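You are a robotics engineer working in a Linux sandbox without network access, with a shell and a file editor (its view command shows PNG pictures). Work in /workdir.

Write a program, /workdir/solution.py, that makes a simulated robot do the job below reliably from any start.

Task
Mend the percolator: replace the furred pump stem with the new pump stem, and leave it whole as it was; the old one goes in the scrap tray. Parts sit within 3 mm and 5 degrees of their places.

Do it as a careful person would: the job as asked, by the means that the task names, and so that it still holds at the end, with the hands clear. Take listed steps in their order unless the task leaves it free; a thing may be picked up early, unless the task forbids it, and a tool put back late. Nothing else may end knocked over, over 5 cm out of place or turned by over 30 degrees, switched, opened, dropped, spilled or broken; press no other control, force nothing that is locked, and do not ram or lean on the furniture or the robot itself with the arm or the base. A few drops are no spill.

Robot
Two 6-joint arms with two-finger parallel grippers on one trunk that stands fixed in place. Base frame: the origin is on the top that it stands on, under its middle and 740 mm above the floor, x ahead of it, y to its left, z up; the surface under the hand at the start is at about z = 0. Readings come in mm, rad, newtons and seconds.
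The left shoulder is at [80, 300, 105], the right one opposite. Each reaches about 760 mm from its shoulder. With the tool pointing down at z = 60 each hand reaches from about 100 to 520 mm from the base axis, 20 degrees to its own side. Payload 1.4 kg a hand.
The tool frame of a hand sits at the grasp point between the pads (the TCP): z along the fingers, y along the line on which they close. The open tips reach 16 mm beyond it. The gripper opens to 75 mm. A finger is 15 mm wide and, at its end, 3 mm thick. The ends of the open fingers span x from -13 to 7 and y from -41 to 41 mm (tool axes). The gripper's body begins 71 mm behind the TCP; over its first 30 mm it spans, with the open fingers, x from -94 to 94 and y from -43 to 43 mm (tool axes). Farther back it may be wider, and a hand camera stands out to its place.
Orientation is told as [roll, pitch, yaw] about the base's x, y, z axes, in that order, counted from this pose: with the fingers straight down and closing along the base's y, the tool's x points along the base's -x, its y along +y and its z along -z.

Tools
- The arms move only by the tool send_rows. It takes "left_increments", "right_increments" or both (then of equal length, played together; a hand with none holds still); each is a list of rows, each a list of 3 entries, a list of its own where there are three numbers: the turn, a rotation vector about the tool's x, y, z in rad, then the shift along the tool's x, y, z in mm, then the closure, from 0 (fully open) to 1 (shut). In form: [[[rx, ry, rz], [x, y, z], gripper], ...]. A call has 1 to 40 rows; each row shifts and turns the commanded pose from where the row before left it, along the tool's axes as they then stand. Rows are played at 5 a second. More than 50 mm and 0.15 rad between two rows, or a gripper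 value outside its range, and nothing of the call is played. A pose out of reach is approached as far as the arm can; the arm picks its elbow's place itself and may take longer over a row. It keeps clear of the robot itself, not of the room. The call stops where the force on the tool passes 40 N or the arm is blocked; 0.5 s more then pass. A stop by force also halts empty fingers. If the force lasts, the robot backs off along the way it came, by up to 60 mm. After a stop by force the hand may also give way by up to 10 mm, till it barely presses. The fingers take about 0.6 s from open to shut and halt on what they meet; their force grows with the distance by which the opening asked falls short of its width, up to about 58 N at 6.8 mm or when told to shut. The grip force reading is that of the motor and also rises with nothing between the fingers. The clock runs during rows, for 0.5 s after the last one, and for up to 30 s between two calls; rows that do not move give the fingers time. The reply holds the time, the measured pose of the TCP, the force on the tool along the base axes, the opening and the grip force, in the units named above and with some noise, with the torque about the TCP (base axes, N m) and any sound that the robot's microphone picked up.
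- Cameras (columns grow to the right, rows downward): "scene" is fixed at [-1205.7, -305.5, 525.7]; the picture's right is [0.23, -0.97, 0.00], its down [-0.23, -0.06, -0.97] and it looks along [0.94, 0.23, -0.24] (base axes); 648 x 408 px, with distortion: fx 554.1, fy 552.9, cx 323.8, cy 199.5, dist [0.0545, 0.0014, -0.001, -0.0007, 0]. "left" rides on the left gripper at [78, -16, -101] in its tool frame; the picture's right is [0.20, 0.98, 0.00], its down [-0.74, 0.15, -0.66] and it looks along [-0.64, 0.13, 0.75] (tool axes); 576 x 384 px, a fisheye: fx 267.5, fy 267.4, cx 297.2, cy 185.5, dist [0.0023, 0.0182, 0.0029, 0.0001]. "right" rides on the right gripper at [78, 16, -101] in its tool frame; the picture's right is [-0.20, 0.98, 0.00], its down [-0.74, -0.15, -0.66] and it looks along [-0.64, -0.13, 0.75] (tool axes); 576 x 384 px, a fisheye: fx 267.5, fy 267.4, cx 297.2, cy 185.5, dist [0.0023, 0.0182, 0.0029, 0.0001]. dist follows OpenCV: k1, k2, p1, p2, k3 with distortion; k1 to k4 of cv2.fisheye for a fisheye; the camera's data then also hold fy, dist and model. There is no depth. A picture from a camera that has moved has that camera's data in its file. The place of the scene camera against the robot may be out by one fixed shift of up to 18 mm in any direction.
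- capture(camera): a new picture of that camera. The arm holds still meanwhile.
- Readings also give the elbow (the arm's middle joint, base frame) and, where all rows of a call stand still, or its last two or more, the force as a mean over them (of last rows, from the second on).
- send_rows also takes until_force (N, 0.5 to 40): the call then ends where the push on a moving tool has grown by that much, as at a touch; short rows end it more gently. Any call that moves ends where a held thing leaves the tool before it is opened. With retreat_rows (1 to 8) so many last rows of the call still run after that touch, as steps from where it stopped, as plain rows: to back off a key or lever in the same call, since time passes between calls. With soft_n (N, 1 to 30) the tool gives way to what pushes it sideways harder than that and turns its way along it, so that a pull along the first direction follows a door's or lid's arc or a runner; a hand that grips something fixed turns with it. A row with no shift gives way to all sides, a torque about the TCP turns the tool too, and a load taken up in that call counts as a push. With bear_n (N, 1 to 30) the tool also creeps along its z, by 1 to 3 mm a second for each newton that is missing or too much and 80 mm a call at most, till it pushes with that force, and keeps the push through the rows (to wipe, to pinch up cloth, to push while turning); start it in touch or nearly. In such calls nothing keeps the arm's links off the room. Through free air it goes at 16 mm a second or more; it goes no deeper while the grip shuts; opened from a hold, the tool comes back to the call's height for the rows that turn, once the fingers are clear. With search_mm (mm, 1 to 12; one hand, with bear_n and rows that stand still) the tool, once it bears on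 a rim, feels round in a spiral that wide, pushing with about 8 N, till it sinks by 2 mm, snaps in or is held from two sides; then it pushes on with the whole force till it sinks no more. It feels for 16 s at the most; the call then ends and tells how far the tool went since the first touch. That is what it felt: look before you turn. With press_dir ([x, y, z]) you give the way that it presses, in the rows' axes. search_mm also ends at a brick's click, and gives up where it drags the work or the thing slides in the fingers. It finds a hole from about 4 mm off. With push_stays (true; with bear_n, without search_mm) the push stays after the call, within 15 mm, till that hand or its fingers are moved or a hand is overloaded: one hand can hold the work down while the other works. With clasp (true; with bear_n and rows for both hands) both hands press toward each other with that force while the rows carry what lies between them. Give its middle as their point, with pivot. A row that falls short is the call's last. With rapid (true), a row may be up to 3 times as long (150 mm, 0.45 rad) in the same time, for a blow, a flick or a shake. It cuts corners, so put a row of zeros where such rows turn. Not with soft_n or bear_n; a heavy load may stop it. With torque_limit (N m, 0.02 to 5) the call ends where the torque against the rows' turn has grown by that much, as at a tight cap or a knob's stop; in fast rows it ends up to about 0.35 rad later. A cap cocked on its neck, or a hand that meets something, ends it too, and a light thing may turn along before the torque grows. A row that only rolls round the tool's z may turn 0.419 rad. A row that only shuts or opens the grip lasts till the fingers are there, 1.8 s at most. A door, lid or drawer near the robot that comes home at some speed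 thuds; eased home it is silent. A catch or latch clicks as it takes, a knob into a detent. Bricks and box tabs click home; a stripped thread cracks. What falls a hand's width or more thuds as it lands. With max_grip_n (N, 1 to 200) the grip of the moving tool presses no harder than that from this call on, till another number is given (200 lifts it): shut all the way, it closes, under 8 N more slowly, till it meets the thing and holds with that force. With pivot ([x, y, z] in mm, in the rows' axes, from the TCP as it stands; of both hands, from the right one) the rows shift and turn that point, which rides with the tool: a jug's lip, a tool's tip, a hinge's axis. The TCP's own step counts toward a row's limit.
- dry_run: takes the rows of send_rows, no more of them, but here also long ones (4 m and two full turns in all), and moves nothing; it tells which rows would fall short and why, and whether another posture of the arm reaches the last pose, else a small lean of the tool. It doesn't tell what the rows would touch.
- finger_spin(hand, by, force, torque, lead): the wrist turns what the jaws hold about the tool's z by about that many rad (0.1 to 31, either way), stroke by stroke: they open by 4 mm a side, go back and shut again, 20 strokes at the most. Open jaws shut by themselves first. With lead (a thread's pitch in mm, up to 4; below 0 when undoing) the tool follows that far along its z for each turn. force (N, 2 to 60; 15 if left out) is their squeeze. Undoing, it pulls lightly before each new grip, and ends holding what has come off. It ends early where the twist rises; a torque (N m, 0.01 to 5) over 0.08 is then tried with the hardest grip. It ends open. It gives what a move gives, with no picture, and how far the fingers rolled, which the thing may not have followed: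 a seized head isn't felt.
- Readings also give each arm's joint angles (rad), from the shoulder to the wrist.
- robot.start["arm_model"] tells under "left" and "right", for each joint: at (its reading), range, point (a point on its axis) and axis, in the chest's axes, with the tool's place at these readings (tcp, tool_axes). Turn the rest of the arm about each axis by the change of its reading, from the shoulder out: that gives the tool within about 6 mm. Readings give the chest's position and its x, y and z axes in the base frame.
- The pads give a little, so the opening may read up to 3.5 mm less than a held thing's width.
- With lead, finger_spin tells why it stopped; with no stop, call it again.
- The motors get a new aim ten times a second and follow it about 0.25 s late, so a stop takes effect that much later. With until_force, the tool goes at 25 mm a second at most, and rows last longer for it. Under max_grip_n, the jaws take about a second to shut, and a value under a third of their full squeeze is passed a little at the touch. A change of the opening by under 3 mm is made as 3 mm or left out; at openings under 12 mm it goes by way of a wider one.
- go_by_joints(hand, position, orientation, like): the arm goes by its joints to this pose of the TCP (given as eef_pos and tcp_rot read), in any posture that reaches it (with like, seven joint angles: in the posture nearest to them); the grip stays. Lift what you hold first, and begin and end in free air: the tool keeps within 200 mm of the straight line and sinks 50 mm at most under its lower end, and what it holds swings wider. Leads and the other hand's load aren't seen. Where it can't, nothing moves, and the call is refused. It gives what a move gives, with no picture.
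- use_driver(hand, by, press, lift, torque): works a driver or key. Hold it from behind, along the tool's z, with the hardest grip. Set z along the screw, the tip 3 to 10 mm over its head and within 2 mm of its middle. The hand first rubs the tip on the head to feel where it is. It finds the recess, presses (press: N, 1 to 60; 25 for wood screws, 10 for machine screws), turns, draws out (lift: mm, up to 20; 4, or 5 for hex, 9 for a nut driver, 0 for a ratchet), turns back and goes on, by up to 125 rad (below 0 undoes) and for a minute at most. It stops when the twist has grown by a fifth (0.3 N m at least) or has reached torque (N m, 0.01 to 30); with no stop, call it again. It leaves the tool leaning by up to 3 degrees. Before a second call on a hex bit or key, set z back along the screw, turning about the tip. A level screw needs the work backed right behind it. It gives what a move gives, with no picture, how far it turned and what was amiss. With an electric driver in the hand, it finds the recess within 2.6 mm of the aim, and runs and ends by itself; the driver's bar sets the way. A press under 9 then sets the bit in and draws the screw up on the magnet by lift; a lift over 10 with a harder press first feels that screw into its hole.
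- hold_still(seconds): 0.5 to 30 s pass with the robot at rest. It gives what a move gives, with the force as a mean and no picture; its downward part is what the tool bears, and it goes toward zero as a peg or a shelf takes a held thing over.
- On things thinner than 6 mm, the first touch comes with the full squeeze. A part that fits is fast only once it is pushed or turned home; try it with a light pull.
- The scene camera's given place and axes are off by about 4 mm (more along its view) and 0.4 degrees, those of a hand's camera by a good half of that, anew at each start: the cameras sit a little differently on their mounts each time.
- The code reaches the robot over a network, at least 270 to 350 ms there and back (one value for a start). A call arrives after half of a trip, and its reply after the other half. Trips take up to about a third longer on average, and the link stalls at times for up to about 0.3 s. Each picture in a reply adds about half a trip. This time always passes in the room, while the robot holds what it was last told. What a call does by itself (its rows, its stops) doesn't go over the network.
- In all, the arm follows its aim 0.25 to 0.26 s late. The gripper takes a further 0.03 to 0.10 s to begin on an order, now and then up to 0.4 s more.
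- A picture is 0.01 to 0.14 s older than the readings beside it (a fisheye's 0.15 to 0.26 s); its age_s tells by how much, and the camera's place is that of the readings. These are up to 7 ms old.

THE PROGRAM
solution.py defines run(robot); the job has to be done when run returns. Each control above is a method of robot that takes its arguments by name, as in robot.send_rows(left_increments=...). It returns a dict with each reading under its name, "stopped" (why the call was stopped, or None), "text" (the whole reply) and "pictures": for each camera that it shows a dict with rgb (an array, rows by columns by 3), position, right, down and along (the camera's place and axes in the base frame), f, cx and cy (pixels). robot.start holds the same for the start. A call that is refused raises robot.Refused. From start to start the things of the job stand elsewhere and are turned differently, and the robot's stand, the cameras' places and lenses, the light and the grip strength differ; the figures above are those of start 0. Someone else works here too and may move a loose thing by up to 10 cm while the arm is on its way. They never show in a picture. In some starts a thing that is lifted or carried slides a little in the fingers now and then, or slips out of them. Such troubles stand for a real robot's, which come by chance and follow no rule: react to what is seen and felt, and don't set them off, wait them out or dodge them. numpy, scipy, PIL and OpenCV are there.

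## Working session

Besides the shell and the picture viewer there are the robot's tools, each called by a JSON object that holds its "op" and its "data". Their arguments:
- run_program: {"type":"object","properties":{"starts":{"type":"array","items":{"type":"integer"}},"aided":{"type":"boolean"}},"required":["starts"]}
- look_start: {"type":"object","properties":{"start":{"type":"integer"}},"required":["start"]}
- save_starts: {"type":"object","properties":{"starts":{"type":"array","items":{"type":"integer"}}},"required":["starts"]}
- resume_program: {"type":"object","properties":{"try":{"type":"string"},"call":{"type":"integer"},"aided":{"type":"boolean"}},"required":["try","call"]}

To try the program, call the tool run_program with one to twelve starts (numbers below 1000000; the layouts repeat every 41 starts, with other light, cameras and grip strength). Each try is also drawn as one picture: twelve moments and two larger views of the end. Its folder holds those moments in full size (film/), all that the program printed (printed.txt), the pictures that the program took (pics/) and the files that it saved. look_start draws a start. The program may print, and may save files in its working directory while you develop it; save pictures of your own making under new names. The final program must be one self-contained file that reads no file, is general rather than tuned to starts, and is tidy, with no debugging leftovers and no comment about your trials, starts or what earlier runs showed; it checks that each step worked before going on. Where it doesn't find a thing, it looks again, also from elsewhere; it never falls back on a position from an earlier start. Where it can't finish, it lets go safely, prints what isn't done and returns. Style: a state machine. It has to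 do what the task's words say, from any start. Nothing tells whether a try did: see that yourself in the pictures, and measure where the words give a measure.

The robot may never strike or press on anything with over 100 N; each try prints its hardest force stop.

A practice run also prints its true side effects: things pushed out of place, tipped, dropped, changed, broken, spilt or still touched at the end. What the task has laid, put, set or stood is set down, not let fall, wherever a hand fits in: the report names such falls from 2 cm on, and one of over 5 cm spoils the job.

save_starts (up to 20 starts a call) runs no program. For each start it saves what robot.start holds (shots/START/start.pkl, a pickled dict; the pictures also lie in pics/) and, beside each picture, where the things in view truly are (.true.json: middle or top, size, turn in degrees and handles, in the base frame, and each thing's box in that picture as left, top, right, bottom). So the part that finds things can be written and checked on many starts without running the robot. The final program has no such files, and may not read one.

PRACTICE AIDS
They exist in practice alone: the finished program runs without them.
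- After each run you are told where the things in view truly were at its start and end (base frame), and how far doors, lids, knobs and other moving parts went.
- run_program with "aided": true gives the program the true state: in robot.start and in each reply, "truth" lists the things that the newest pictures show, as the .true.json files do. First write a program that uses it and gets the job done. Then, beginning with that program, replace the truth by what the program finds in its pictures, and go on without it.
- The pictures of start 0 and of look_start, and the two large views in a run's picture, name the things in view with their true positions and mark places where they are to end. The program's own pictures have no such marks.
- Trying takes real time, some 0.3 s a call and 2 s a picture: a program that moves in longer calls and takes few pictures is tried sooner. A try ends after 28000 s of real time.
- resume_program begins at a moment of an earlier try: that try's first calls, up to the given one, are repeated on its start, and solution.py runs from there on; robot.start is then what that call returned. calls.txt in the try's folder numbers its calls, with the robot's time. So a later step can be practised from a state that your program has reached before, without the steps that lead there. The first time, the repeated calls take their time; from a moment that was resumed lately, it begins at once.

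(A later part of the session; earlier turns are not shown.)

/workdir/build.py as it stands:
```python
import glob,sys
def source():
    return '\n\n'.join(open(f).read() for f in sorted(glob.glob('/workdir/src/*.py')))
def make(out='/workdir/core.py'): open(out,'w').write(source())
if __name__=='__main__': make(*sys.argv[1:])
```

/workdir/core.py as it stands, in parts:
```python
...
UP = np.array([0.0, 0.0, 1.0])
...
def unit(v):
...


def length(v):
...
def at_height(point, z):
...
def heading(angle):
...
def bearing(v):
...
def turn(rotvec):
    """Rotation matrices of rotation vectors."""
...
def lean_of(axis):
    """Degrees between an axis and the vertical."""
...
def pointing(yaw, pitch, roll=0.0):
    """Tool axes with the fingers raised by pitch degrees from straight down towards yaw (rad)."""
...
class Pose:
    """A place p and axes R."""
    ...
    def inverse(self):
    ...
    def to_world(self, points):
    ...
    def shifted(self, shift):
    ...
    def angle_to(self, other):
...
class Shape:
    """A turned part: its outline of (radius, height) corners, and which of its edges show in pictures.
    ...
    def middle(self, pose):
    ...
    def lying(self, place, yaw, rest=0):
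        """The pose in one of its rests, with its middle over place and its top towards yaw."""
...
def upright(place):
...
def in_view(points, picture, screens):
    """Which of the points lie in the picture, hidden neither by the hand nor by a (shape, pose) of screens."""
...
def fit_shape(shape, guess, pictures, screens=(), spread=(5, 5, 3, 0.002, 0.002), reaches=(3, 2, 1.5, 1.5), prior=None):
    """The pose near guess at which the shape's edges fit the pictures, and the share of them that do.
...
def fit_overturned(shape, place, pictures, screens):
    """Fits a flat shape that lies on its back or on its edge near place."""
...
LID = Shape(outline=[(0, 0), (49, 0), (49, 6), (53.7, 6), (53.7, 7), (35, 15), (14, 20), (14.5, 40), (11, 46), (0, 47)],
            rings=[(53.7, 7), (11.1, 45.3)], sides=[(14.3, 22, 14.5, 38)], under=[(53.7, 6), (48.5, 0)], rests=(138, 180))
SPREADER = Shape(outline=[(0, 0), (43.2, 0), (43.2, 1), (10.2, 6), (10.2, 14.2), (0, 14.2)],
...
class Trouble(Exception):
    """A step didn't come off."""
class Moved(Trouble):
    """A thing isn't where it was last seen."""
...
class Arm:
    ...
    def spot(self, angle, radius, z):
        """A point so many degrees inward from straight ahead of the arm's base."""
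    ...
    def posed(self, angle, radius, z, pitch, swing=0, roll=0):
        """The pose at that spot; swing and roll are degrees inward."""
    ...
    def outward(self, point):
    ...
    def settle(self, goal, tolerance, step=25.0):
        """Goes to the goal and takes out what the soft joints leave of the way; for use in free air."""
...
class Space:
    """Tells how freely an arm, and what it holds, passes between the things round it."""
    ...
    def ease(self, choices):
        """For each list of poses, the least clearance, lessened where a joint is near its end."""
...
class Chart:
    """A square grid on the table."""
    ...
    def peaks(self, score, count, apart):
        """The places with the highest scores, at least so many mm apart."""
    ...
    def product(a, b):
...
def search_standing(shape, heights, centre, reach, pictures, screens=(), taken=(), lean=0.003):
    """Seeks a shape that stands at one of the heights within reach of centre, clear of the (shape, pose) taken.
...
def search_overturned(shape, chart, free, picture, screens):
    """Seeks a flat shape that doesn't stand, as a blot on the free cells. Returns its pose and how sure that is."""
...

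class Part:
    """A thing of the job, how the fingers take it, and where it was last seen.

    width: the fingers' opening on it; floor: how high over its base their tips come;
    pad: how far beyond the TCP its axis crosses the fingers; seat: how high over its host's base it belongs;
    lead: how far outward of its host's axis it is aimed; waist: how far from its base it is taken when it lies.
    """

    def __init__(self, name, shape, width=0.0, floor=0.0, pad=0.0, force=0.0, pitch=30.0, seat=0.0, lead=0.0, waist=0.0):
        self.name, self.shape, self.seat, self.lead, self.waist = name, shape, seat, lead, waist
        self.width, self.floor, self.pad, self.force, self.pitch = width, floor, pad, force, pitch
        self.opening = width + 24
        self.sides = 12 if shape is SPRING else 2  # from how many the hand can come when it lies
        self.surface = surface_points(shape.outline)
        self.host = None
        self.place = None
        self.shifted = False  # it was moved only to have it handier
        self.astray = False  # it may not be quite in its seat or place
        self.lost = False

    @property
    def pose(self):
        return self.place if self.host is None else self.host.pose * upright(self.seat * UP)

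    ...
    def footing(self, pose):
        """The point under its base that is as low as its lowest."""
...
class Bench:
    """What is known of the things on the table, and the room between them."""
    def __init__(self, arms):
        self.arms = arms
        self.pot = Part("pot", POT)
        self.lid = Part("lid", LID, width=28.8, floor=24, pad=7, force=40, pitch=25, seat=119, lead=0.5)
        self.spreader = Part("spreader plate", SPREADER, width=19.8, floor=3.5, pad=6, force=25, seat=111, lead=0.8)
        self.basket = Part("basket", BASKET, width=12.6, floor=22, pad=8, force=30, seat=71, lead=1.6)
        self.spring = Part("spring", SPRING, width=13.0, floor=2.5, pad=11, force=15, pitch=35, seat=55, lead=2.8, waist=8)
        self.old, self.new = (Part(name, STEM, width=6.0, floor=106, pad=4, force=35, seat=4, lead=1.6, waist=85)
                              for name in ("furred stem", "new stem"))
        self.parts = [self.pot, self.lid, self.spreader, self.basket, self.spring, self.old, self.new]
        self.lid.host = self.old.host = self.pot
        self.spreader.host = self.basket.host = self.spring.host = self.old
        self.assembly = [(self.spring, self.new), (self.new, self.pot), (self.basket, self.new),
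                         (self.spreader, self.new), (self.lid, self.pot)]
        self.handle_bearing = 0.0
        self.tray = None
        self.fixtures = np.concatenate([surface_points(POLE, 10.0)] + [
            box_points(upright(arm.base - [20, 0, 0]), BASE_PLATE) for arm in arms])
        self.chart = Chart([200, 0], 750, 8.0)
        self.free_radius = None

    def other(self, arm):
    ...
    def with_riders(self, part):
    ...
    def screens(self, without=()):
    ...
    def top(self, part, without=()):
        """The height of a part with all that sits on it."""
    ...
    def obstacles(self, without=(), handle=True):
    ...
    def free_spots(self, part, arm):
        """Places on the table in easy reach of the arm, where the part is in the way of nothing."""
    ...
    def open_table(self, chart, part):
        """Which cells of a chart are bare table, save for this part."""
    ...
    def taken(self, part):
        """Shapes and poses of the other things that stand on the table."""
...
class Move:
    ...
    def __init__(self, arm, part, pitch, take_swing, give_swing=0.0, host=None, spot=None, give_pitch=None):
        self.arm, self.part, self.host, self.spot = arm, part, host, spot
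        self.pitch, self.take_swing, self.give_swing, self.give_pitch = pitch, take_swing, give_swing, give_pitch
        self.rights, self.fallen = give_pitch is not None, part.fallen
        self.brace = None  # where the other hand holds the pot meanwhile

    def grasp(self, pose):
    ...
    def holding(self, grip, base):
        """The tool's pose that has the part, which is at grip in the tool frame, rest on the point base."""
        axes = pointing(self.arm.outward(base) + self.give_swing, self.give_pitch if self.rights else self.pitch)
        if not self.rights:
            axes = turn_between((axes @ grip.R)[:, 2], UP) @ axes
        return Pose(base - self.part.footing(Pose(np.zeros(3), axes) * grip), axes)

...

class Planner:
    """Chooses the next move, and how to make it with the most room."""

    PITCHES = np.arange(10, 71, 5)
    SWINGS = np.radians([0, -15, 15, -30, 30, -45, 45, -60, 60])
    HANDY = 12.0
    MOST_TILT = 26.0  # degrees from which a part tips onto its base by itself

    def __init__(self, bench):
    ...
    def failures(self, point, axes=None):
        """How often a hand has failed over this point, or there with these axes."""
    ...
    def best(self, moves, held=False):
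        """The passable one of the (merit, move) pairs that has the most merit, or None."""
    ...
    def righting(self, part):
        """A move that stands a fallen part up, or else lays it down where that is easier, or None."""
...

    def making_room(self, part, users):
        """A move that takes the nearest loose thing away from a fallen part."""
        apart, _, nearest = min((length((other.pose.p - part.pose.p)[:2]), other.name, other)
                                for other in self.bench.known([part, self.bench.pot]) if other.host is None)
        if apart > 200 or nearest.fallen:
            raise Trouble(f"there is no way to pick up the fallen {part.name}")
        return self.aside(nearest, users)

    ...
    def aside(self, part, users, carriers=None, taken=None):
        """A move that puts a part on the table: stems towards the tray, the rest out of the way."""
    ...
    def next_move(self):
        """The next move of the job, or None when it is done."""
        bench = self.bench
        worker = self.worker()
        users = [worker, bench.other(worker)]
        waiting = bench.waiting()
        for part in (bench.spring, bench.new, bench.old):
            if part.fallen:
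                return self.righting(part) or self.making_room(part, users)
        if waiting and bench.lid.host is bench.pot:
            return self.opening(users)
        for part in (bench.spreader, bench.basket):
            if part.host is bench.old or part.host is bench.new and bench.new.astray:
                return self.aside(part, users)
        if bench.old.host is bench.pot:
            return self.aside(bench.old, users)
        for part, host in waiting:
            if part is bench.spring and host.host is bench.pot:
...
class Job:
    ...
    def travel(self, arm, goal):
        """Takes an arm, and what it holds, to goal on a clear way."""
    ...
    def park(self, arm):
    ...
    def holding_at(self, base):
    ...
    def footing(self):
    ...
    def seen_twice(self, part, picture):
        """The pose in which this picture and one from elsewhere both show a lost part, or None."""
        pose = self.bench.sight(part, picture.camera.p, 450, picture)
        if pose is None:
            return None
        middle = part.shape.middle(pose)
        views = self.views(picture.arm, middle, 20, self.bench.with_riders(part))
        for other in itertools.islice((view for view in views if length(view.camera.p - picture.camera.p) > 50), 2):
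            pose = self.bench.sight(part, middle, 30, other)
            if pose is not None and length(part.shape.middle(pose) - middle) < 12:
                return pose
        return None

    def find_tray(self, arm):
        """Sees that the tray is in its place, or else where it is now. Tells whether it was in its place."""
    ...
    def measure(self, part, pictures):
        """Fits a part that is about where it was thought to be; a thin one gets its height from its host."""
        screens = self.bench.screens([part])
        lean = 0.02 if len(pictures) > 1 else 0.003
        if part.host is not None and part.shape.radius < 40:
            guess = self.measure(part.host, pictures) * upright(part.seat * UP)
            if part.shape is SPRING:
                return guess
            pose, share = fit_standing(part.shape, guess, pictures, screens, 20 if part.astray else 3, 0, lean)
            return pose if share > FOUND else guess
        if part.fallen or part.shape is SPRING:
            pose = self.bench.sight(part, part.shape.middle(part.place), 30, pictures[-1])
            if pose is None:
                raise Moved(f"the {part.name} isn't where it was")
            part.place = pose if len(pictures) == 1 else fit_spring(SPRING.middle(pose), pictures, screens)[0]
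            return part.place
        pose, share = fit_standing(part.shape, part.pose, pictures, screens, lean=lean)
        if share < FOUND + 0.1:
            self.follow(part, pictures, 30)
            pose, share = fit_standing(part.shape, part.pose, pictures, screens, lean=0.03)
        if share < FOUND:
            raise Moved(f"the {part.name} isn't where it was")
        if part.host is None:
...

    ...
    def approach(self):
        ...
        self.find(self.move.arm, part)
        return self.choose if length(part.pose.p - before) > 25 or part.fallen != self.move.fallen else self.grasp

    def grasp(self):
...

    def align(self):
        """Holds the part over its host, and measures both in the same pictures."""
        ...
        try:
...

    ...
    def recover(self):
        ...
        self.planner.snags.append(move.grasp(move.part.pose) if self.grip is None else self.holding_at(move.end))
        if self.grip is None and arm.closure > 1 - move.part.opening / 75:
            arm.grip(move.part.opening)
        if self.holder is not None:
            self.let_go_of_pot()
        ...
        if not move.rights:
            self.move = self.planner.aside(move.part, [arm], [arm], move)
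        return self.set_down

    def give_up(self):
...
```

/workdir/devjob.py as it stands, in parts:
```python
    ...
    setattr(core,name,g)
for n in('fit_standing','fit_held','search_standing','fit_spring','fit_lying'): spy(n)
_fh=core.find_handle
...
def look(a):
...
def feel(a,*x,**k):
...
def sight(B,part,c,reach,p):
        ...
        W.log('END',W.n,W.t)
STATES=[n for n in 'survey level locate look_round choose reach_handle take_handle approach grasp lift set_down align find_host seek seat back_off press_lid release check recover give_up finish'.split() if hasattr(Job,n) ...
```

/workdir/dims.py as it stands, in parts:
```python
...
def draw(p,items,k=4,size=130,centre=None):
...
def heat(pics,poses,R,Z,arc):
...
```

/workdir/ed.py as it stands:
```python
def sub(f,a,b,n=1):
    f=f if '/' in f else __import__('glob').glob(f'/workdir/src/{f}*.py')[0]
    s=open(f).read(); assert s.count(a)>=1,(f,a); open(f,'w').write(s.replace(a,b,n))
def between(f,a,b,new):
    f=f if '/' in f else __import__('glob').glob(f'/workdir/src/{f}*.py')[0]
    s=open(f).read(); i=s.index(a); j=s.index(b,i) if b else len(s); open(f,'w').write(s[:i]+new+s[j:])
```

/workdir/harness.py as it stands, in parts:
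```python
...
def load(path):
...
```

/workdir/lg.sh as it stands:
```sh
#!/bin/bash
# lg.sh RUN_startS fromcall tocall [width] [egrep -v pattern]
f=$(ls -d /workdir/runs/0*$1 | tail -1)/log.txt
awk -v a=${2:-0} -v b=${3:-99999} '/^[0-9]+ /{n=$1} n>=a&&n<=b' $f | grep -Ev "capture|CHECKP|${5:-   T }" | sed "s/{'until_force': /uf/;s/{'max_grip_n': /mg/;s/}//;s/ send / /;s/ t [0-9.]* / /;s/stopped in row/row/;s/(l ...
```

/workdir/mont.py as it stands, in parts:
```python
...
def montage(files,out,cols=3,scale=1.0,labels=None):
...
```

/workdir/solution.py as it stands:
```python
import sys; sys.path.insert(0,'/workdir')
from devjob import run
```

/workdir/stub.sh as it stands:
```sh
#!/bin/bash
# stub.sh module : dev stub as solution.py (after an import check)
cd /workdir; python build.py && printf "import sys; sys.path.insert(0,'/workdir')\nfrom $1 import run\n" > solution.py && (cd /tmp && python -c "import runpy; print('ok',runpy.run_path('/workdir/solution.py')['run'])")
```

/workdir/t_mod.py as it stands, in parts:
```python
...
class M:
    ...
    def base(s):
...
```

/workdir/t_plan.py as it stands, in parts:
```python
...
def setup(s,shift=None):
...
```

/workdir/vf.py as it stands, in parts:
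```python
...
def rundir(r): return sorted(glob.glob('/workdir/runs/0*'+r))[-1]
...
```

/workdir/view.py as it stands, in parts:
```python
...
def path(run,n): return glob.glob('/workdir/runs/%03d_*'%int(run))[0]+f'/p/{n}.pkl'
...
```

```bash
cd /workdir && cat > t_over.py <<'EOF'
"""t_over.py RUN ck part key first last: sight offline"""
import sys,time
from dims import *
from vf import rundir
def bench_of(d,ck):
    W,(J,st)=pickle.load(open(f'{d}/ck_{ck}.pkl','rb')); B=J.bench
    for p,f in zip(B.parts,Bench(J.arms).parts): p.__dict__.update({k:v for k,v in f.__dict__.items() if k not in('host','place','shifted','astray','lost')})
    J.planner=Planner(B); return J
if __name__=='__main__':
    d=rundir(sys.argv[1]); J=bench_of(d,sys.argv[2]); B=J.bench; part=getattr(B,sys.argv[3]); O=[];L=[]
    for n in range(int(sys.argv[5]),int(sys.argv[6])):
        if not os.path.exists(f'{d}/p/{n}.pkl'): continue
        p=load(f'{d}/p/{n}.pkl'); t=[t for k,t in p.T.items() if sys.argv[4] in k][0]; c=np.array(t['centre'],float)
        t0=time.time(); screens=B.screens([part]); chart=Chart(p.camera.p,530,3.0)
        free=B.open_table(chart,part)&(np.linalg.norm(chart.points-at_height(p.camera.p,0),axis=-1)<450)
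        pose,q=search_overturned(part.shape,chart,free,p,screens); t1=time.time()-t0
        ps,qs,_=search_standing(part.shape,[0],p.camera.p,450,[p],screens,B.taken(part),0.02)
        print(n,'view' if in_view(c[None],p,screens)[0] else '-   ','d%.0f'%length(c-p.camera.p),'| over',(part.shape.middle(pose)-c).round(),'q %.2f tilt %.0f yaw %.0f foot %.1f'%(q,lean_of(pose.R[:,2]),np.degrees(bearing(pose.R[:,2])),part.footing(pose)[2]),'| stand',(part.shape.middle(ps)-c).round(),'%.2f'%qs,'%.1fs'%t1)
        if q>0.45: O.append(draw(p,[(part.shape,pose)],3,130));L.append(str(n))
    if O: montage(O[:12],'v/m.png',4,1,L[:12])
EOF
python t_over.py 45_start93 223 spreader spreader 224 275; python t_over.py 45_start109 69 lid 'percolator lid' 70 120
```

```text
225 view d308 | over [-3.  1.  2.] q 0.96 tilt 179 yaw -136 foot 3.2 | stand [5. 4. 3.] 0.42 0.2s
229 view d409 | over [-3. -3. -0.] q 0.88 tilt 178 yaw 125 foot 0.3 | stand [ 221. -151.   -1.] 0.46 0.1s
233 view d328 | over [-4.  1.  3.] q 0.95 tilt 180 yaw 6 foot 3.6 | stand [7. 1. 3.] 0.38 0.1s
235 -    d255 | over [-126. -370.   -0.] q 0.43 tilt 173 yaw 38 foot -0.7 | stand [ 5. -3. -0.] 0.74 0.1s
237 view d309 | over [-3.  2.  2.] q 0.97 tilt 179 yaw -133 foot 3.2 | stand [5. 3. 4.] 0.42 0.1s
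239 view d280 | over [-1.  1.  3.] q 0.90 tilt 179 yaw -151 foot 3.3 | stand [ 322. -201.   -1.] 0.63 0.2s
243 view d379 | over [-3. -2. -1.] q 0.94 tilt 178 yaw 103 foot -0.5 | stand [3. 6. 6.] 0.51 0.1s
247 view d305 | over [-3.  1.  3.] q 0.97 tilt 180 yaw 172 foot 3.4 | stand [5. 1. 3.] 0.41 0.1s
251 -    d457 | over [ 230. -182.   -0.] q 0.34 tilt 177 yaw 96 foot -0.1 | stand [ 6. 14.  1.] 0.71 0.1s
253 view d315 | over [-3. -1. -1.] q 0.75 tilt 178 yaw 110 foot -0.2 | stand [ 161. -131.   -1.] 0.55 0.2s
255 view d376 | over [-3. -3.  1.] q 0.94 tilt 179 yaw 73 foot 2.0 | stand [11.  5.  4.] 0.40 0.1s
259 -    d327 | over [-117.  458.   -1.] q 0.35 tilt 177 yaw -103 foot -1.0 | stand [12.  5.  1.] 0.43 0.1s
261 view d306 | over [-3.  2.  2.] q 0.96 tilt 180 yaw -133 foot 3.3 | stand [6. 2. 3.] 0.43 0.1s
263 -    d256 | over [  90. -422.   -2.] q 0.33 tilt 178 yaw 20 foot -1.4 | stand [  18. -282.   -1.] 0.53 0.1s
265 view d321 | over [-4.  1.  3.] q 0.95 tilt 180 yaw 123 foot 3.5 | stand [-307. -371.   -0.] 0.48 0.1s
267 -    d346 | over [-309. -352.   -2.] q 0.53 tilt 176 yaw 138 foot -1.8 | stand [-319. -396.   -1.] 0.46 0.1s
270 -    d273 | over [-138.  463.   -2.] q 0.32 tilt 177 yaw -130 foot -1.4 | stand [ 297. -111.   -1.] 0.52 0.2s
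272 view d297 | over [-2.  2.  3.] q 0.94 tilt 179 yaw 55 foot 3.4 | stand [8. 3. 1.] 0.38 0.1s
274 view d309 | over [-3.  1.  3.] q 0.96 tilt 179 yaw -89 foot 3.6 | stand [5. 2. 4.] 0.35 0.2s
71 view d310 | over [-10.   3.   0.] q 0.62 tilt 137 yaw 79 foot -0.3 | stand [  50. -446.   -0.] 0.37 1.3s
73 view d334 | over [-7.  0. -1.] q 0.73 tilt 139 yaw 73 foot -0.8 | stand [  53. -447.    0.] 0.32 1.1s
75 -    d244 | over [  22. -403.   -1.] q 0.46 tilt 140 yaw -95 foot -1.6 | stand [ -48. -309.   -0.] 0.61 1.1s
77 -    d328 | over [  17. -411.   -2.] q 0.48 tilt 175 yaw 97 foot -1.0 | stand [173.  49.  -0.] 0.68 1.1s
79 view d340 | over [  14. -410.   -2.] q 0.49 tilt 177 yaw -148 foot -1.2 | stand [38. 21. -0.] 0.40 1.1s
81 view d374 | over [-12.  -0.   2.] q 0.73 tilt 139 yaw 74 foot 1.8 | stand [  54. -449.    1.] 0.42 1.0s
83 -    d392 | over [ 146. -114.    0.] q 0.40 tilt 139 yaw 168 foot -0.0 | stand [  76. -101.   -0.] 0.44 1.0s
87 view d460 | over [-458.  -72.    1.] q 0.39 tilt 138 yaw 60 foot 0.7 | stand [  77. -121.   -1.] 0.60 1.0s
89 -    d420 | over [124. -93.   2.] q 0.49 tilt 137 yaw -119 foot 0.8 | stand [ 69. -66.  -0.] 0.40 1.1s
91 -    d462 | over [-278.  -53.   -3.] q 0.40 tilt 141 yaw 62 foot -3.1 | stand [-16. -11.  -0.] 0.83 1.0s
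95 view d274 | over [-4.  2. -2.] q 0.77 tilt 140 yaw 73 foot -1.8 | stand [ 193. -124.   -1.] 0.42 1.2s
97 view d335 | over [-6. -0. -1.] q 0.69 tilt 139 yaw 73 foot -1.4 | stand [186.  30.  -1.] 0.44 1.1s
101 view d441 | over [13.  9. -2.] q 0.48 tilt 139 yaw 19 foot -1.8 | stand [  92. -109.    0.] 0.62 0.9s
103 -    d406 | over [ 172. -291.    0.] q 0.33 tilt 178 yaw -119 foot 0.5 | stand [ 280. -282.   -1.] 0.34 1.0s
105 -    d453 | over [ 416. -281.   -1.] q 0.42 tilt 139 yaw -145 foot -0.7 | stand [-22. -17.  -2.] 0.83 1.0s
109 view d357 | over [-5.  1. -1.] q 0.74 tilt 139 yaw 73 foot -1.6 | stand [  26. -442.    0.] 0.42 1.1s
111 view d376 | over [-3.  2. -3.] q 0.78 tilt 139 yaw 73 foot -3.1 | stand [-382. -362.    0.] 0.49 1.0s
113 -    d340 | over [138.  25.  -1.] q 0.44 tilt 140 yaw 113 foot -1.0 | stand [24. 54. -1.] 0.49 1.1s
115 -    d288 | over [-181.  453.   -1.] q 0.39 tilt 138 yaw -84 foot -0.6 | stand [250. -53.  -1.] 0.56 1.2s
117 -    d276 | over [ 273. -316.   -2.] q 0.37 tilt 140 yaw -10 foot -2.3 | stand [172.  41.  -2.] 0.42 1.1s
119 -    d261 | over [-1. 19. -4.] q 0.71 tilt 173 yaw 94 foot -4.0 | stand [ 353. -159.    1.] 0.53 1.0s
```

View /workdir/v/m.png

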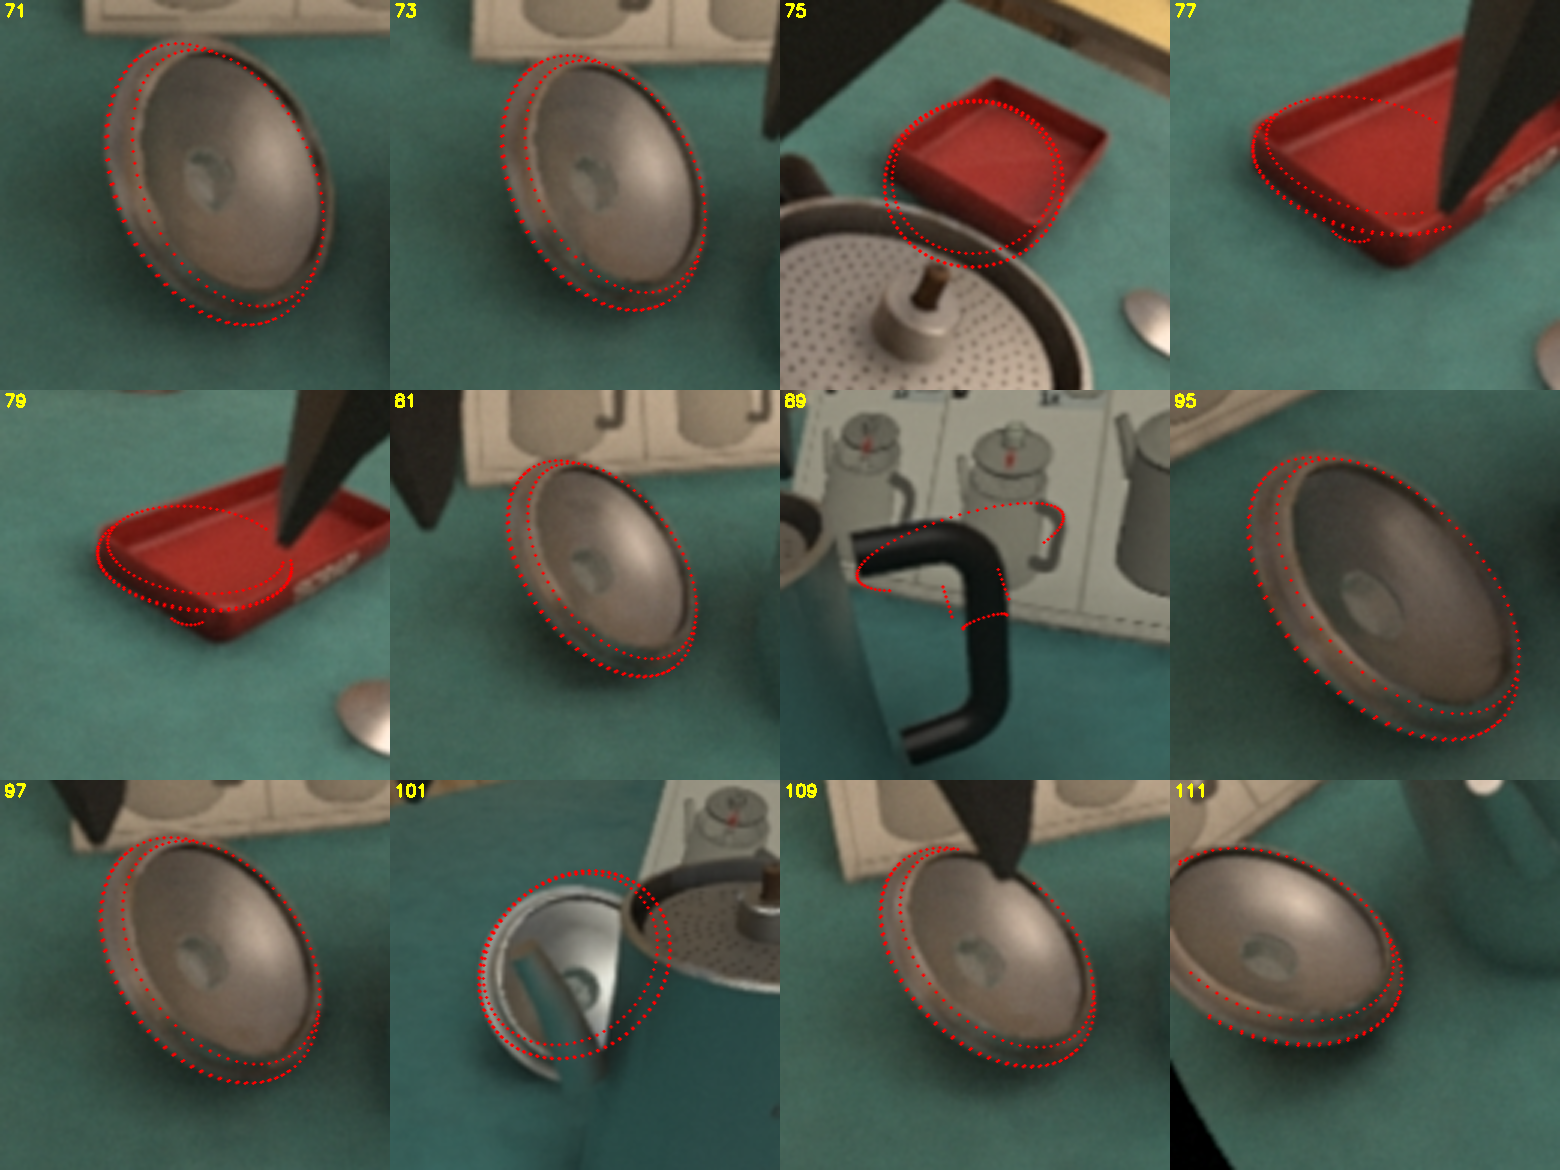

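```bash
cd /workdir && cat > t_x.py <<'EOF'
from t_over import *
d=rundir('45_start109'); P=[load(f'{d}/p/{n}.pkl') for n in (71,73,81,95,97,109,111)]
S=Shape(LID.outline,[(53.7,6.5)],rests=LID.rests)
poses=[fit_shape(S,fit_overturned(LID,np.array([360,300,0.]),[p],())[0],[p],spread=(3,3,2,.03,.03),reaches=(4,3,2,1.5,1.5))[0] for p in P]
print([ (LID.middle(q).round(),round(lean_of(q.R[:,2]))) for q in poses])
R=np.arange(5,58,.25);Z=np.arange(-5,25,.25)
H=heat(P,poses,R,Z,np.arange(0,360,6)); print(peaks(H,R,Z,8))
H=heat(P,poses,R,Z,np.arange(-70,70,4)); print('near',peaks(H,R,Z,8))
H=heat(P,poses,R,Z,np.arange(110,250,4)); print('far',peaks(H,R,Z,8))
EOF
python t_x.py
```

```text
[(array([361., 299.,  24.]), 140), (array([360., 299.,  24.]), 139), (array([356., 299.,  26.]), 139), (array([361., 300.,  25.]), 140), (array([361., 298.,  24.]), 139), (array([360., 299.,  23.]), 139), (array([363., 300.,  21.]), 139)]
(42.5,2.8):0.54 (44.5,-0.5):0.53 (53.5,6.5):0.50 (51.5,10.2):0.48 (7.0,23.8):0.32 (12.0,18.0):0.31 (7.0,11.2):0.19 (37.8,24.5):0.18
near (53.0,7.5):0.52 (45.0,-1.2):0.50 (8.2,22.2):0.36 (10.2,-5.0):0.28 (57.0,18.8):0.16 (56.0,21.0):0.16 (5.0,13.5):0.15 (22.8,-5.0):0.10
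far (44.5,5.0):0.70 (45.0,0.0):0.59 (57.8,15.0):0.56 (51.8,4.8):0.55 (7.5,24.8):0.40 (10.8,14.8):0.36 (5.0,3.0):0.18 (5.0,-0.8):0.18
```

```bash
cd /workdir && cat > e_tmp.py <<'EOF'
from ed import *
sub('26','(48.5, 0)','(44.7, 0)')
EOF
python e_tmp.py; python build.py; cat > t_x.py <<'EOF'
from t_plan import *
J=setup(1); B=J.bench; arm=J.arms[0]
print(np.degrees(arm.chain.limits).round())
sp=Space(arm,44,J.arms[1],J.arms[1].rest,B.fixtures[:5])
for pitch in (45,50,55,60,65):
  print('pitch',pitch)
  for sw in (0,30,45,60,75,90,-45,-60,-75,-90):
    print('  sw %3d'%sw,' '.join('%4.0f'%max(sp.ease([[arm.posed(-10,r,32,pitch,sw,roll)] for roll in (90,-90)])) for r in range(140,561,30)))
EOF
python t_x.py | awk 'NR<8 || /pitch/ || 1' | head -62 | sed 's/ -50/   ./g'
```

```text
[[-148.  173.]
 [ -88.  118.]
 [   2.  175.]
 [ -88.   88.]
 [   2.  178.]
 [-118.  118.]]
pitch 45
  sw   0   16   11   11   16   24   25   25   25   25   25   25   25   25   25   25
  sw  30   -4    8   25   25   25   25   25   25   25   25   25   25   25   25   25
  sw  45  -35  -15   11   25   25   25   25   25   25   25   25   25   25   25   25
  sw  60  -43  -17   12   25   25   25   25   25   25   25   25   25   25   24    .
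  sw  75  -14    5   25   25   25   25   25   25   25   25   25   25    .    .    .
  sw  90   17   25   25   25   25   25   25   25   25   14    .    .    .    .    .
  sw -45  -35  -15   11   25   25   25   25   25   25   25   25   25   25   25   25
  sw -60  -43  -17   12   25   25   25   25   25   25   25   25   25   25   24    .
  sw -75  -14    5   25   25   25   25   25   25   25   25   25   25    .    .    .
  sw -90   17   25   25   25   25   25   25   25   25   14    .    .    .    .    .
pitch 50
  sw   0   12    .    .    .   12   23   25   25   25   25   25   25   25   25   25
  sw  30   -8    3   23   25   25   25   25   25   25   25   25   25   25   25   25
  sw  45  -40  -20    6   25   25   25   25   25   25   25   25   25   25   25   25
  sw  60  -42  -18   10   25   25   25   25   25   25   25   25   25   25   25    .
  sw  75  -10    8   25   25   25   25   25   25   25   25   25   25    .    .    .
  sw  90   22   25   25   25   25   25   25   25   20    .    .    .    .    .    .
  sw -45  -40  -20    6   25   25   25   25   25   25   25   25   25   25   25   25
  sw -60  -42  -18   10   25   25   25   25   25   25   25   25   25   25   25    .
  sw -75  -10    8   25   25   25   25   25   25   25   25   25   25    .    .    .
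  sw -90   22   25   25   25   25   25   25   25   20    .    .    .    .    .    .
pitch 55
  sw   0    7    .    .    .    .   11   25   25   25   25   25   25   25   25   25
  sw  30  -10    0   19   25   25   25   25   25   25   25   25   25   25   25   25
  sw  45  -42  -24    3   25   25   25   25   25   25   25   25   25   25   25   25
  sw  60  -37  -17    9   25   25   25   25   25   25   25   25   25   25   25    6
  sw  75   -5   12   25   25   25   25   25   25   25   25   25   25    .    .    .
  sw  90   25   25   25   25   25   25   25   20    9    .    .    .    .    .    .
  sw -45  -42  -24    3   25   25   25   25   25   25   25   25   25   25   25   25
  sw -60  -37  -17    9   25   25   25   25   25   25   25   25   25   25   25    6
  sw -75   -5   12   25   25   25   25   25   25   25   25   25   25    .    .    .
  sw -90   25   25   25   25   25   25   25   20    9    .    .    .    .    .    .
pitch 60
  sw   0    .    .    .    .    .    .   14   25   25   25   25   25   25   25   25
  sw  30  -10   -2   16   25   25   25   25   25   25   25   25   25   25   25   25
  sw  45  -39  -24    1   25   25   25   25   25   25   25   25   25   25   25   25
  sw  60  -30  -14   10   25   25   25   25   25   25   25   25   25   25   25   18
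  sw  75    1   16   25   25   25   25   25   25   25   25   25   25    .    .    .
  sw  90   25   25   25   25   25   22   16    7    .    .    .    .    .    .    .
  sw -45  -39  -24    1   25   25   25   25   25   25   25   25   25   25   25   25
  sw -60  -30  -14   10   25   25   25   25   25   25   25   25   25   25   25   18
  sw -75    1   16   25   25   25   25   25   25   25   25   25   25    .    .    .
  sw -90   25   25   25   25   25   22   16    7    .    .    .    .    .    .    .
pitch 65
  sw   0    .    .    .    .    .    .    5   22   22   22   22   22   22   22   22
  sw  30   -8   -1   15   22   22   22   22   22   22   22   22   22   22   22   22
  sw  45  -32  -21    1   22   22   22   22   22   22   22   22   22   22   22   22
  sw  60  -22   -9   13   22   22   22   22   22   22   22   22   22   22   22   22
  sw  75    7   21   22   22   22   22   22   22   22   22   22   22    .    .    .
  sw  90   22   21   19   17   13    8    .    .    .    .    .    .    .    .    .
  sw -45  -32  -21    1   22   22   22   22   22   22   22   22   22   22   22   22
  sw -60  -22   -9   13   22   22   22   22   22   22   22   22   22   22   22   22
  sw -75    7   21   22   22   22   22   22   22   22   22   22   22    .    .    .
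  sw -90   22   21   19   17   13    8    .    .    .    .    .    .    .    .    .
```

```bash
cd /workdir && cat > e_tmp.py <<'EOF'
from ed import *
# parts
between('50','class Part:','        self.sides = 12','''class Part:
    """A thing of the job, how the fingers take it, and where it was last seen.

    width: the fingers' opening on it; floor: how high over its base their tips come;
    pad: how far beyond the TCP its axis crosses the fingers; seat: how high over its host's base it belongs;
    lead: how far outward of its host's axis it is aimed; waist: how far from its base a long part is taken when it lies;
    rim, slope: how thick a flat part's rim is, and by how many degrees its top rises from there.
    """

    def __init__(self, name, shape, width=0.0, floor=0.0, pad=0.0, force=0.0, pitch=30.0, seat=0.0, lead=0.0,
                 waist=0.0, rim=0.0, slope=0.0):
        self.name, self.shape, self.seat, self.lead = name, shape, seat, lead
        self.width, self.floor, self.pad, self.force, self.pitch = width, floor, pad, force, pitch
        self.waist, self.rim, self.slope = waist, rim, slope
        self.opening = width + 24
''')
sub('50','''pitch=25, seat=119, lead=0.5)''','''pitch=25, seat=119, lead=0.5, rim=7, slope=18)''')
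sub('50','''force=25, seat=111, lead=0.8)''','''force=25, seat=111, lead=0.8,
                             rim=1, slope=4)''')
sub('50','''force=30, seat=71, lead=1.6)''','''force=30, seat=71, lead=1.6, rim=39)''')
# moves
sub('55','''        self.brace = None  # where the other hand holds the pot meanwhile
''','''        self.opening, self.give_roll = part.opening, 0.0
        self.brace = None  # where the other hand holds the pot meanwhile
''')
sub('55','''        axes = pointing(self.arm.outward(base) + self.give_swing, self.give_pitch if self.rights else self.pitch)
''','''        pitch = self.give_pitch if self.rights else self.pitch
        axes = pointing(self.arm.outward(base) + self.give_swing, pitch, self.give_roll)
''')
sub('55','''class Planner:''','''class Flip(Move):
    """An errand that turns a flat part back onto its base. The fingers pinch its rim, one on either face.

    They point along the bearing angle in its plane and dip by so many degrees towards its top.
    side tells which of them is on that face.
    """

    DEPTH = 13.0  # mm by which the fingertips pass the rim

    def __init__(self, arm, part, angle, dip, side, give_swing=0.0, spot=None):
        super().__init__(arm, part, None, angle, give_swing, spot=spot, give_pitch=60)
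        self.dip, self.side = dip, side
        self.opening, self.give_roll = min(part.rim + 42, 75), 90 * side

    def astride(self, dip, depth):
        """The tool's pose in the part's frame, with the rim midway between the fingers."""
        axes = turn([0, 0, self.take_swing]) @ turn([0, np.radians(90 - dip), 0]) @ turn([0, 0, self.side * np.pi / 2])
        rim = at_height(-self.part.shape.radius * heading(self.take_swing), self.part.rim / 2)
        return Pose(rim + (depth - 16) * axes[:, 2], axes)

    def off_table(self, pose):
        """How far a pose has to shift along its y axis for the lower fingertip to skim the table."""
        across = pose.R[:, 1] * np.sign(pose.R[2, 1])
        tip = pose.p + 16 * pose.R[:, 2] - (self.opening / 2 + 3) * across
        return across * (2.5 - tip[2]) / max(across[2], 0.1), tip[2] < 2.5

    def grasp(self, pose, depth=DEPTH):
        grasp = pose * self.astride(self.dip, depth)
        shift, low = self.off_table(grasp)
        return grasp.shifted(shift * low)

    def gets_under(self, pose):
        """Whether the lower finger has room between the rim and the table."""
        shift = self.grasp(pose).p - (pose * self.astride(self.dip, self.DEPTH)).p
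        return length(shift) < (self.opening - self.part.rim) / 2 - 1

    @property
    def grip(self):
        return self.astride(self.part.slope, self.DEPTH).inverse()

    def leaving(self):
        """The poses by which the open hand lets the rim down to the table and draws out from under it."""
        axes = self.holding(self.grip, self.spot).R
        level = unit(at_height(axes[:, 2], 0))
        low = Pose(self.spot - (self.part.shape.radius + 10) * level, axes)
        low = Pose(at_height(low.p, 3 + 16 * abs(axes[2, 2]) + (self.opening / 2 + 3) * abs(axes[2, 1])), axes)
        return [low, low.shifted(-30 * level), low.shifted(-35 * level + 50 * UP)]


class Planner:''')
sub('55','''    def making_room(self''','''    def flipping(self, part):
        """A move that turns a flat part back onto its base, or None."""
        bench, moves = self.bench, []
        for arm, side in itertools.product(bench.arms, (-1, 1)):
            takes = [Flip(arm, part, np.radians(angle), dip, side) for angle in range(0, 360, 15) for dip in range(0, 41, 8)]
            takes = [move for move in takes if move.gets_under(part.pose)]
            gives = [Flip(arm, part, 0, 0, side, swing, spot) for spot in bench.free_spots(part, arm) for swing in self.SWINGS]
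            if not takes or not gives:
                continue
            space = bench.space(arm, takes[0].opening, [part], other_pose=bench.other(arm).rest)
            give_ease = space.ease([move.leaving() for move in gives])
            worth = give_ease - [0.03 * length(move.spot - part.pose.p) + 3 * abs(move.give_swing)
                                 + 10 * self.failures(move.spot) for move in gives]
            give = gives[np.argmax(np.where(give_ease > self.least_ease, worth, -np.inf))]
            ways = [[move.grasp(part.pose), move.grasp(part.pose, -30).shifted(20 * UP)] for move in takes]
            for move, ease, (grasp, _) in zip(takes, space.ease(ways), ways):
                move.spot, move.give_swing = give.spot, give.give_swing
                if min(ease, give_ease.max()) > self.least_ease:
                    moves.append((ease + worth.max() - 0.4 * abs(move.dip - part.slope) - 6 * self.failures(grasp.p, grasp.R), move))
        return self.best(moves)

    def making_room(self''')
sub('55','''        for part in (bench.spring, bench.new, bench.old):
            if part.fallen:
                return self.righting(part) or self.making_room(part, users)
''','''        for part in (bench.lid, bench.spreader, bench.basket, bench.spring, bench.new, bench.old):
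            if part.fallen:
                return (self.flipping if part.rim else self.righting)(part) or self.making_room(part, users)
''')
# job
sub('60','''            pose = self.bench.sight(part, middle, 30, other)
            if pose is not None and length(part.shape.middle(pose) - middle) < 12:
                return pose
''','''            pose = self.bench.sight(part, middle, 30, other)
            if pose is not None:
                before, middle = middle, part.shape.middle(pose)
                if length(middle - before) < 12:
                    return pose
''')
sub('60','''            part.place = pose if len(pictures) == 1 else fit_spring''','''            part.place = pose if len(pictures) == 1 else fit_spring''')
sub('60','''        return self.choose if length(part.pose.p - before) > 25 or part.fallen != self.move.fallen else self.grasp
''','''        if length(part.pose.p - before) > 25 or part.fallen != self.move.fallen:
            return self.choose
        return self.pinch if isinstance(self.move, Flip) else self.grasp
''')
sub('60','''    def align(self):''','''    def pinch(self):
        """Takes a flat part that lies on its back by its rim, and lifts it."""
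        move = self.move
        arm, part = move.arm, move.part
        self.park(self.bench.other(arm))
        arm.closure = 1 - move.opening / 75
        self.travel(arm, move.grasp(part.pose, -30).shifted(20 * UP))
        before = part.pose
        pose = self.measure(part, [arm.look()])
        if pose.angle_to(before) > 0.3:
            raise Moved(f"the {part.name} isn't as it looked")
        arm.settle(move.grasp(pose, -20), 1.0)
        for depth in (-5, move.DEPTH):
            if arm.feel(move.grasp(pose, depth), 5, 4) > 5:
                raise Trouble(f"the hand met something at the {part.name}")
        arm.grip(0, 25)
        arm.move(arm.aim.shifted(90 * UP), step=5)
        self.grip = move.grip
        self.look(arm)
        return self.turn_over

    def turn_over(self):
        """Stands the pinched part on its far edge, base down, and lets the near edge down on one finger."""
        move = self.move
        arm, part = move.arm, move.part
        self.travel(arm, self.holding_at(move.spot + 35 * UP))
        self.look(arm)
        arm.feel(self.holding_at(move.spot - 6 * UP), 4, 4)
        self.grip, part.place = None, upright(move.spot)
        arm.grip(move.opening)
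        for pose in move.leaving():
            arm.feel(pose, 5, 4)
        return self.check

    def align(self):''')
sub('60','''        if self.grip is None and arm.closure > 1 - move.part.opening / 75:
            arm.grip(move.part.opening)
''','''        if self.grip is None and arm.closure > 1 - move.opening / 75:
            arm.grip(move.opening)
''')
sub('60','''            self.move = self.planner.aside(move.part, [arm], [arm], move)
        return self.set_down
''','''            self.move = self.planner.aside(move.part, [arm], [arm], move)
        return self.turn_over if isinstance(move, Flip) else self.set_down
''')
EOF
python e_tmp.py; python build.py; sed -i 's/lift set_down align/lift set_down pinch turn_over align/' devjob.py
cat > t_flip.py <<'EOF'
from t_plan import *
rng=np.random.default_rng(int(sys.argv[3]))
for k in range(int(sys.argv[4])):
    s=int(rng.choice([1,2,3,4,6,7,8,9,10,11,12,13,18])); J=setup(s)
    if J is None: continue
    B=J.bench
    for _ in range(3):
        m=J.planner.next_move(); m.part.host=m.host; m.part.place=upright(m.spot) if m.host is None else None
    part=getattr(B,sys.argv[1]); home=part.place.p
    while True:
        u=rng.uniform(0,1); p=u*B.pot.place.p+(1-u)*home+[*rng.normal(0,60,2),0]; part.place=part.shape.lying(p,rng.uniform(-3.14,3.14),int(sys.argv[2]))
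        if cKDTree(B.obstacles(B.with_riders(part))).query(part.pose.to_world(part.surface))[0].min()>4 and p[0]>0: break
    t=time.time(); gap=cKDTree(B.obstacles(B.with_riders(part))[:,:2]).query(p[:2])[0]
    print(s,p[:2].round(),'gap %.0f'%gap,'top %.0f'%np.degrees(bearing(part.pose.R[:,2])),end=' ')
    J.planner.least_ease=4; m=J.planner.flipping(part)
    if m is None: print('!! none'); continue
    g=m.grasp(part.pose)
    print(m.arm.side,'angle %.0f dip %d side %d'%(np.degrees(m.take_swing),m.dip,m.side),'pitch %.0f z %.0f'%(180-lean_of(g.R[:,2]),g.p[2]),'give',np.degrees(m.give_swing).round(),m.spot.round(),'%.0fs'%(time.time()-t))
EOF
(python t_flip.py spreader 0 1 12 > /tmp/a.txt 2>&1 & python t_flip.py lid 0 2 12 > /tmp/b.txt 2>&1; wait; cat /tmp/a.txt /tmp/b.txt)
```

```text
8 [285. 303.] gap 137 top 18 left angle 255 dip 32 side 1 pitch 58 z 32 give 45.0 [329. 357.   0.] 1s
8 [392. 497.] gap 81 top -61 left angle 45 dip 32 side -1 pitch 58 z 32 give -15.0 [439. 326.   0.] 1s
7 [383. 325.] gap 91 top -35 left angle 165 dip 32 side 1 pitch 58 z 32 give 15.0 [384. 418.   0.] 1s
12 [366. 408.] gap 83 top -79 left angle 60 dip 32 side -1 pitch 58 z 32 give -30.0 [404. 276.   0.] 1s
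8 [  52. -123.] gap 77 top 15 !! none
8 [357. 354.] gap 116 top -138 left angle 0 dip 32 side -1 pitch 58 z 32 give -30.0 [369. 278.   0.] 1s
7 [411. 214.] gap 67 top -166 left angle 60 dip 32 side 1 pitch 58 z 32 give 15.0 [384. 418.   0.] 1s
10 [284. 301.] gap 127 top 51 left angle 180 dip 24 side -1 pitch 66 z 31 give -30.0 [439. 327.   0.] 1s
12 [362. 270.] gap 51 top 115 left angle 0 dip 32 side 1 pitch 58 z 32 give 15.0 [396. 479.   0.] 1s
13 [224. -97.] gap 16 top 109 !! none
6 [340. 327.] gap 121 top 52 left angle 255 dip 32 side 1 pitch 58 z 32 give 15.0 [396. 478.   0.] 1s
3 [267. 240.] gap 43 top -102 left angle 45 dip 16 side -1 pitch 74 z 30 give -30.0 [369. 278.   0.] 3s
12 [253. 237.] gap 73 top 36 left angle 300 dip 16 side -1 pitch 58 z 58 give -30.0 [369. 322.   0.] 1s
4 [252. 259.] gap 95 top -81 left angle 15 dip 40 side -1 pitch 13 z 77 give -30.0 [369. 278.   0.] 1s
3 [268. 268.] gap 71 top 61 left angle 330 dip 24 side 1 pitch 34 z 73 give 15.0 [176.  13.   0.] 2s
10 [300. 368.] gap 103 top 66 left angle 300 dip 16 side -1 pitch 58 z 58 give -45.0 [334. 319.   0.] 1s
6 [320. 439.] gap 43 top 141 left angle 300 dip 24 side -1 pitch 53 z 59 give -45.0 [334. 319.   0.] 1s
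7 [200. 239.] gap 90 top -10 left angle 270 dip 40 side -1 pitch 61 z 40 give -45.0 [335. 281.   0.] 1s
9 [170. 504.] gap 105 top 138 left angle 330 dip 16 side 1 pitch 40 z 72 give 15.0 [339. 503.   0.] 1s
11 [336. 278.] gap 65 top -34 left angle 15 dip 40 side -1 pitch 13 z 77 give -30.0 [369. 322.   0.] 1s
9 [207. 258.] gap 84 top 141 left angle 345 dip 24 side 1 pitch 27 z 76 give 15.0 [339. 503.   0.] 1s
8 [183. 113.] gap 61 top 69 left angle 300 dip 24 side -1 pitch 53 z 59 give -30.0 [311. 118.   0.] 1s
10 [252. 242.] gap 111 top 121 left angle 315 dip 24 side -1 pitch 43 z 67 give -30.0 [369. 322.   0.] 1s
6 [236. 391.] gap 139 top -115 left angle 15 dip 16 side 1 pitch 34 z 76 give 15.0 [294.   1.   0.] 3s
```

```bash
cd /workdir && ./stub.sh devjob && echo '{"ck":"runs/045_start93/ck_223.pkl","stop":3}' > conf.json && sed -i 's/if J.move is not None and not hasattr(J.move,.rights.): J.move.rights=False/if J.move is not None: J.move.__dict__.setdefault("opening",J.move.part.opening); J.move.__dict__.setdefault("give_roll",0)/' devjob.py && sed -i "s/for n in('fit_standing'/for n in('fit_standing'/" devjob.py && grep -n "setdefault" devjob.py
```

```text
ok <function run at 0x7f5400024180>
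88:    for k,v in Job(W0(W)).__dict__.items(): J.__dict__.setdefault(k,v)
92:    if J.move is not None: J.move.__dict__.setdefault("opening",J.move.part.opening); J.move.__dict__.setdefault("give_roll",0)
```

{"op": "resume_program", "data": {"try": "045_start93", "call": 223, "aided": true}}

```text
start 93: the program ran to its end; ended at 563 s after 32 calls; force stops 0; side effects: none; picture: runs/046_start93/film.png
truly, at the start (base frame, mm): percolator pot middle [312.0, 154.0, 63.0], turned -57.0 degrees; new pump stem middle [289.0, -35.0, 69.0], turned -51.0 degrees; percolator lid middle [309.0, 159.0, 143.0], turned -57.0 degrees; perc scrap top [400.0, -200.0, 4.0], turned -90.0 degrees; scrap tray middle [400.0, -200.0, 14.0], turned -90.0 degrees; percolator leaflet middle [638.0, 266.0, 133.0], turned -101.0 degrees; coffee can middle [720.0, -400.0, 70.0], turned -100.0 degrees
truly, at the end (base frame, mm): percolator pot middle [309.0, 155.0, 63.0], turned -58.0 degrees; new pump stem middle [307.0, 160.0, 73.0], turned -23.0 degrees; grounds basket middle [308.0, 160.0, 95.0], turned -52.0 degrees; spreader plate middle [294.0, 312.0, 8.0], turned -15.0 degrees; percolator lid middle [257.0, 490.0, 24.0], turned 15.0 degrees
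grasp: the fingers closed to 0 mm on the spreader plate
approach: the spreader plate isn't to be seen
Not done: the spreader plate isn't seated on the new stem; the lid isn't seated on the pot; the furred stem isn't in the scrap tray
```

```bash
cd /workdir && ./lg.sh 46_start93 223 300 170
```

```text
224 l 3  [213.2,287.0,190.0] F [0.0,-0.6,0.1] w 74.5 0.1
   sight spreader plate reach 450 [291.1 313.1  10.3] yaw -138 lean 180 | true ([294.0,312.0,8.0],180)
226 l 3  [202.7,326.9,189.8] F [-0.6,-0.4,-0.1] w 74.5 0.1
228 l 4  [281.5,330.1,189.1] F [-0.9,0.5,-0.9] w 74.5 0.1
   sight spreader plate reach 30 [294.  312.9  18.2] yaw 0 lean 0 | true ([294.0,312.0,8.0],180)
== choose call 229
== approach call 229 left spreader plate -> new stem pitch 30  swings [-30.   0.]
230 l 4  [207.5,326.9,190.6] F [0.6,-0.4,0.7] w 74.5 0.0
   search_s SPREADER [301.4 312.2   1.6] lean [0. 0.] q 0.39 err [7.4 0.2 1.6] tilt 180
232 l 4  [283.5,330.9,189.8] F [-1.2,0.5,-1.0] w 74.5 0.0
   search_s SPREADER [294.1 313.   11.1] lean [0. 0.] q 0.52 err [ 0.1  1.  11.1] tilt 180
== grasp call 233
234 l 7  [289.7,317.8,69.2] F [0.6,-0.3,0.5] w 74.5 0.2
   fit_stan SPREADER [290.7 314.4  14. ] lean [-0.1  0.2] q 0.54 err [-3.3  2.4 14. ] tilt 180
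   search_s SPREADER [302.  314.8   3.2] lean [0. 0.] q 0.28 err [8.  2.8 3.2] tilt 180
   fit_stan SPREADER [290.8 314.4  13.9] lean [-0.1  0.4] q 0.54 err [-3.2  2.4 13.9] tilt 180
236 l 1  [286.4,319.0,71.1] F [0.0,-0.1,-0.7] w 49.6 0.1
237 l 5 uf5 [286.2,318.9,42.2] F [-0.5,0.6,0.6] w 44.5 0.0
238 l 1  [287.5,318.7,40.5] F [-0.5,-0.7,0.2] w 44.5 0.0
239 l 1  [287.5,318.7,40.5] F [-0.9,0.6,0.1] w 44.5 0.0
240 l 1  [287.2,318.4,41.4] F [1.2,0.7,0.1] w 44.5 0.1
241 l 4 mg25 [287.3,319.3,41.5] F [-0.3,-0.1,-0.4] w 0.0 16.5
!!  grasp Trouble('the fingers closed to 0 mm on the spreader plate')
== recover call 241
242 l 2  [287.3,319.4,41.8] F [-0.1,-0.3,-0.2] w 43.3 0.1
243 l 15 uf10 [285.1,319.2,182.9] F [0.4,-0.4,-0.6] w 43.3 0.0
== choose call 243
== approach call 243 left spreader plate -> new stem pitch 30  swings [-45.   0.]
244 l 6  [207.2,328.4,190.4] F [-0.7,0.0,-0.5] w 75.0 0.2
   search_s SPREADER [300.4 312.7   3.3] lean [0. 0.] q 0.42 err [6.4 0.7 3.3] tilt 180
246 l 4  [282.2,332.3,188.7] F [-0.7,-0.2,-1.6] w 75.0 0.0
   search_s SPREADER [295.2 312.    8.1] lean [0. 0.] q 0.40 err [ 1.2 -0.   8.1] tilt 180
248 l 15  [233.3,545.1,228.7] F [-0.5,-0.4,-1.6] w 75.0 0.1
249 r 40  [386.3,-23.5,204.5] F [-0.8,-2.0,-0.7] w 74.8 0.0
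250 r 12  [234.3,134.5,197.1] F [-0.6,-1.7,-0.2] w 74.8 0.1
   search_s SPREADER [296.4 330.3  -1. ] lean [0. 0.] q 0.43 err [ 2.4 18.3 -1. ] tilt 180
252 r 4  [260.6,201.8,197.9] F [-0.3,-1.8,-0.3] w 74.8 0.1
   search_s SPREADER [292.7 322.3   2.2] lean [0. 0.] q 0.36 err [-1.3 10.3  2.2] tilt 180
254 r 8  [145.6,187.1,195.7] F [0.5,2.1,0.6] w 74.8 0.0
   search_s SPREADER [304.3 322.5   3.3] lean [0. 0.] q 0.42 err [10.3 10.5  3.3] tilt 180
!!  approach Trouble("the spreader plate isn't to be seen")
== recover call 255
END 255 562.2
```

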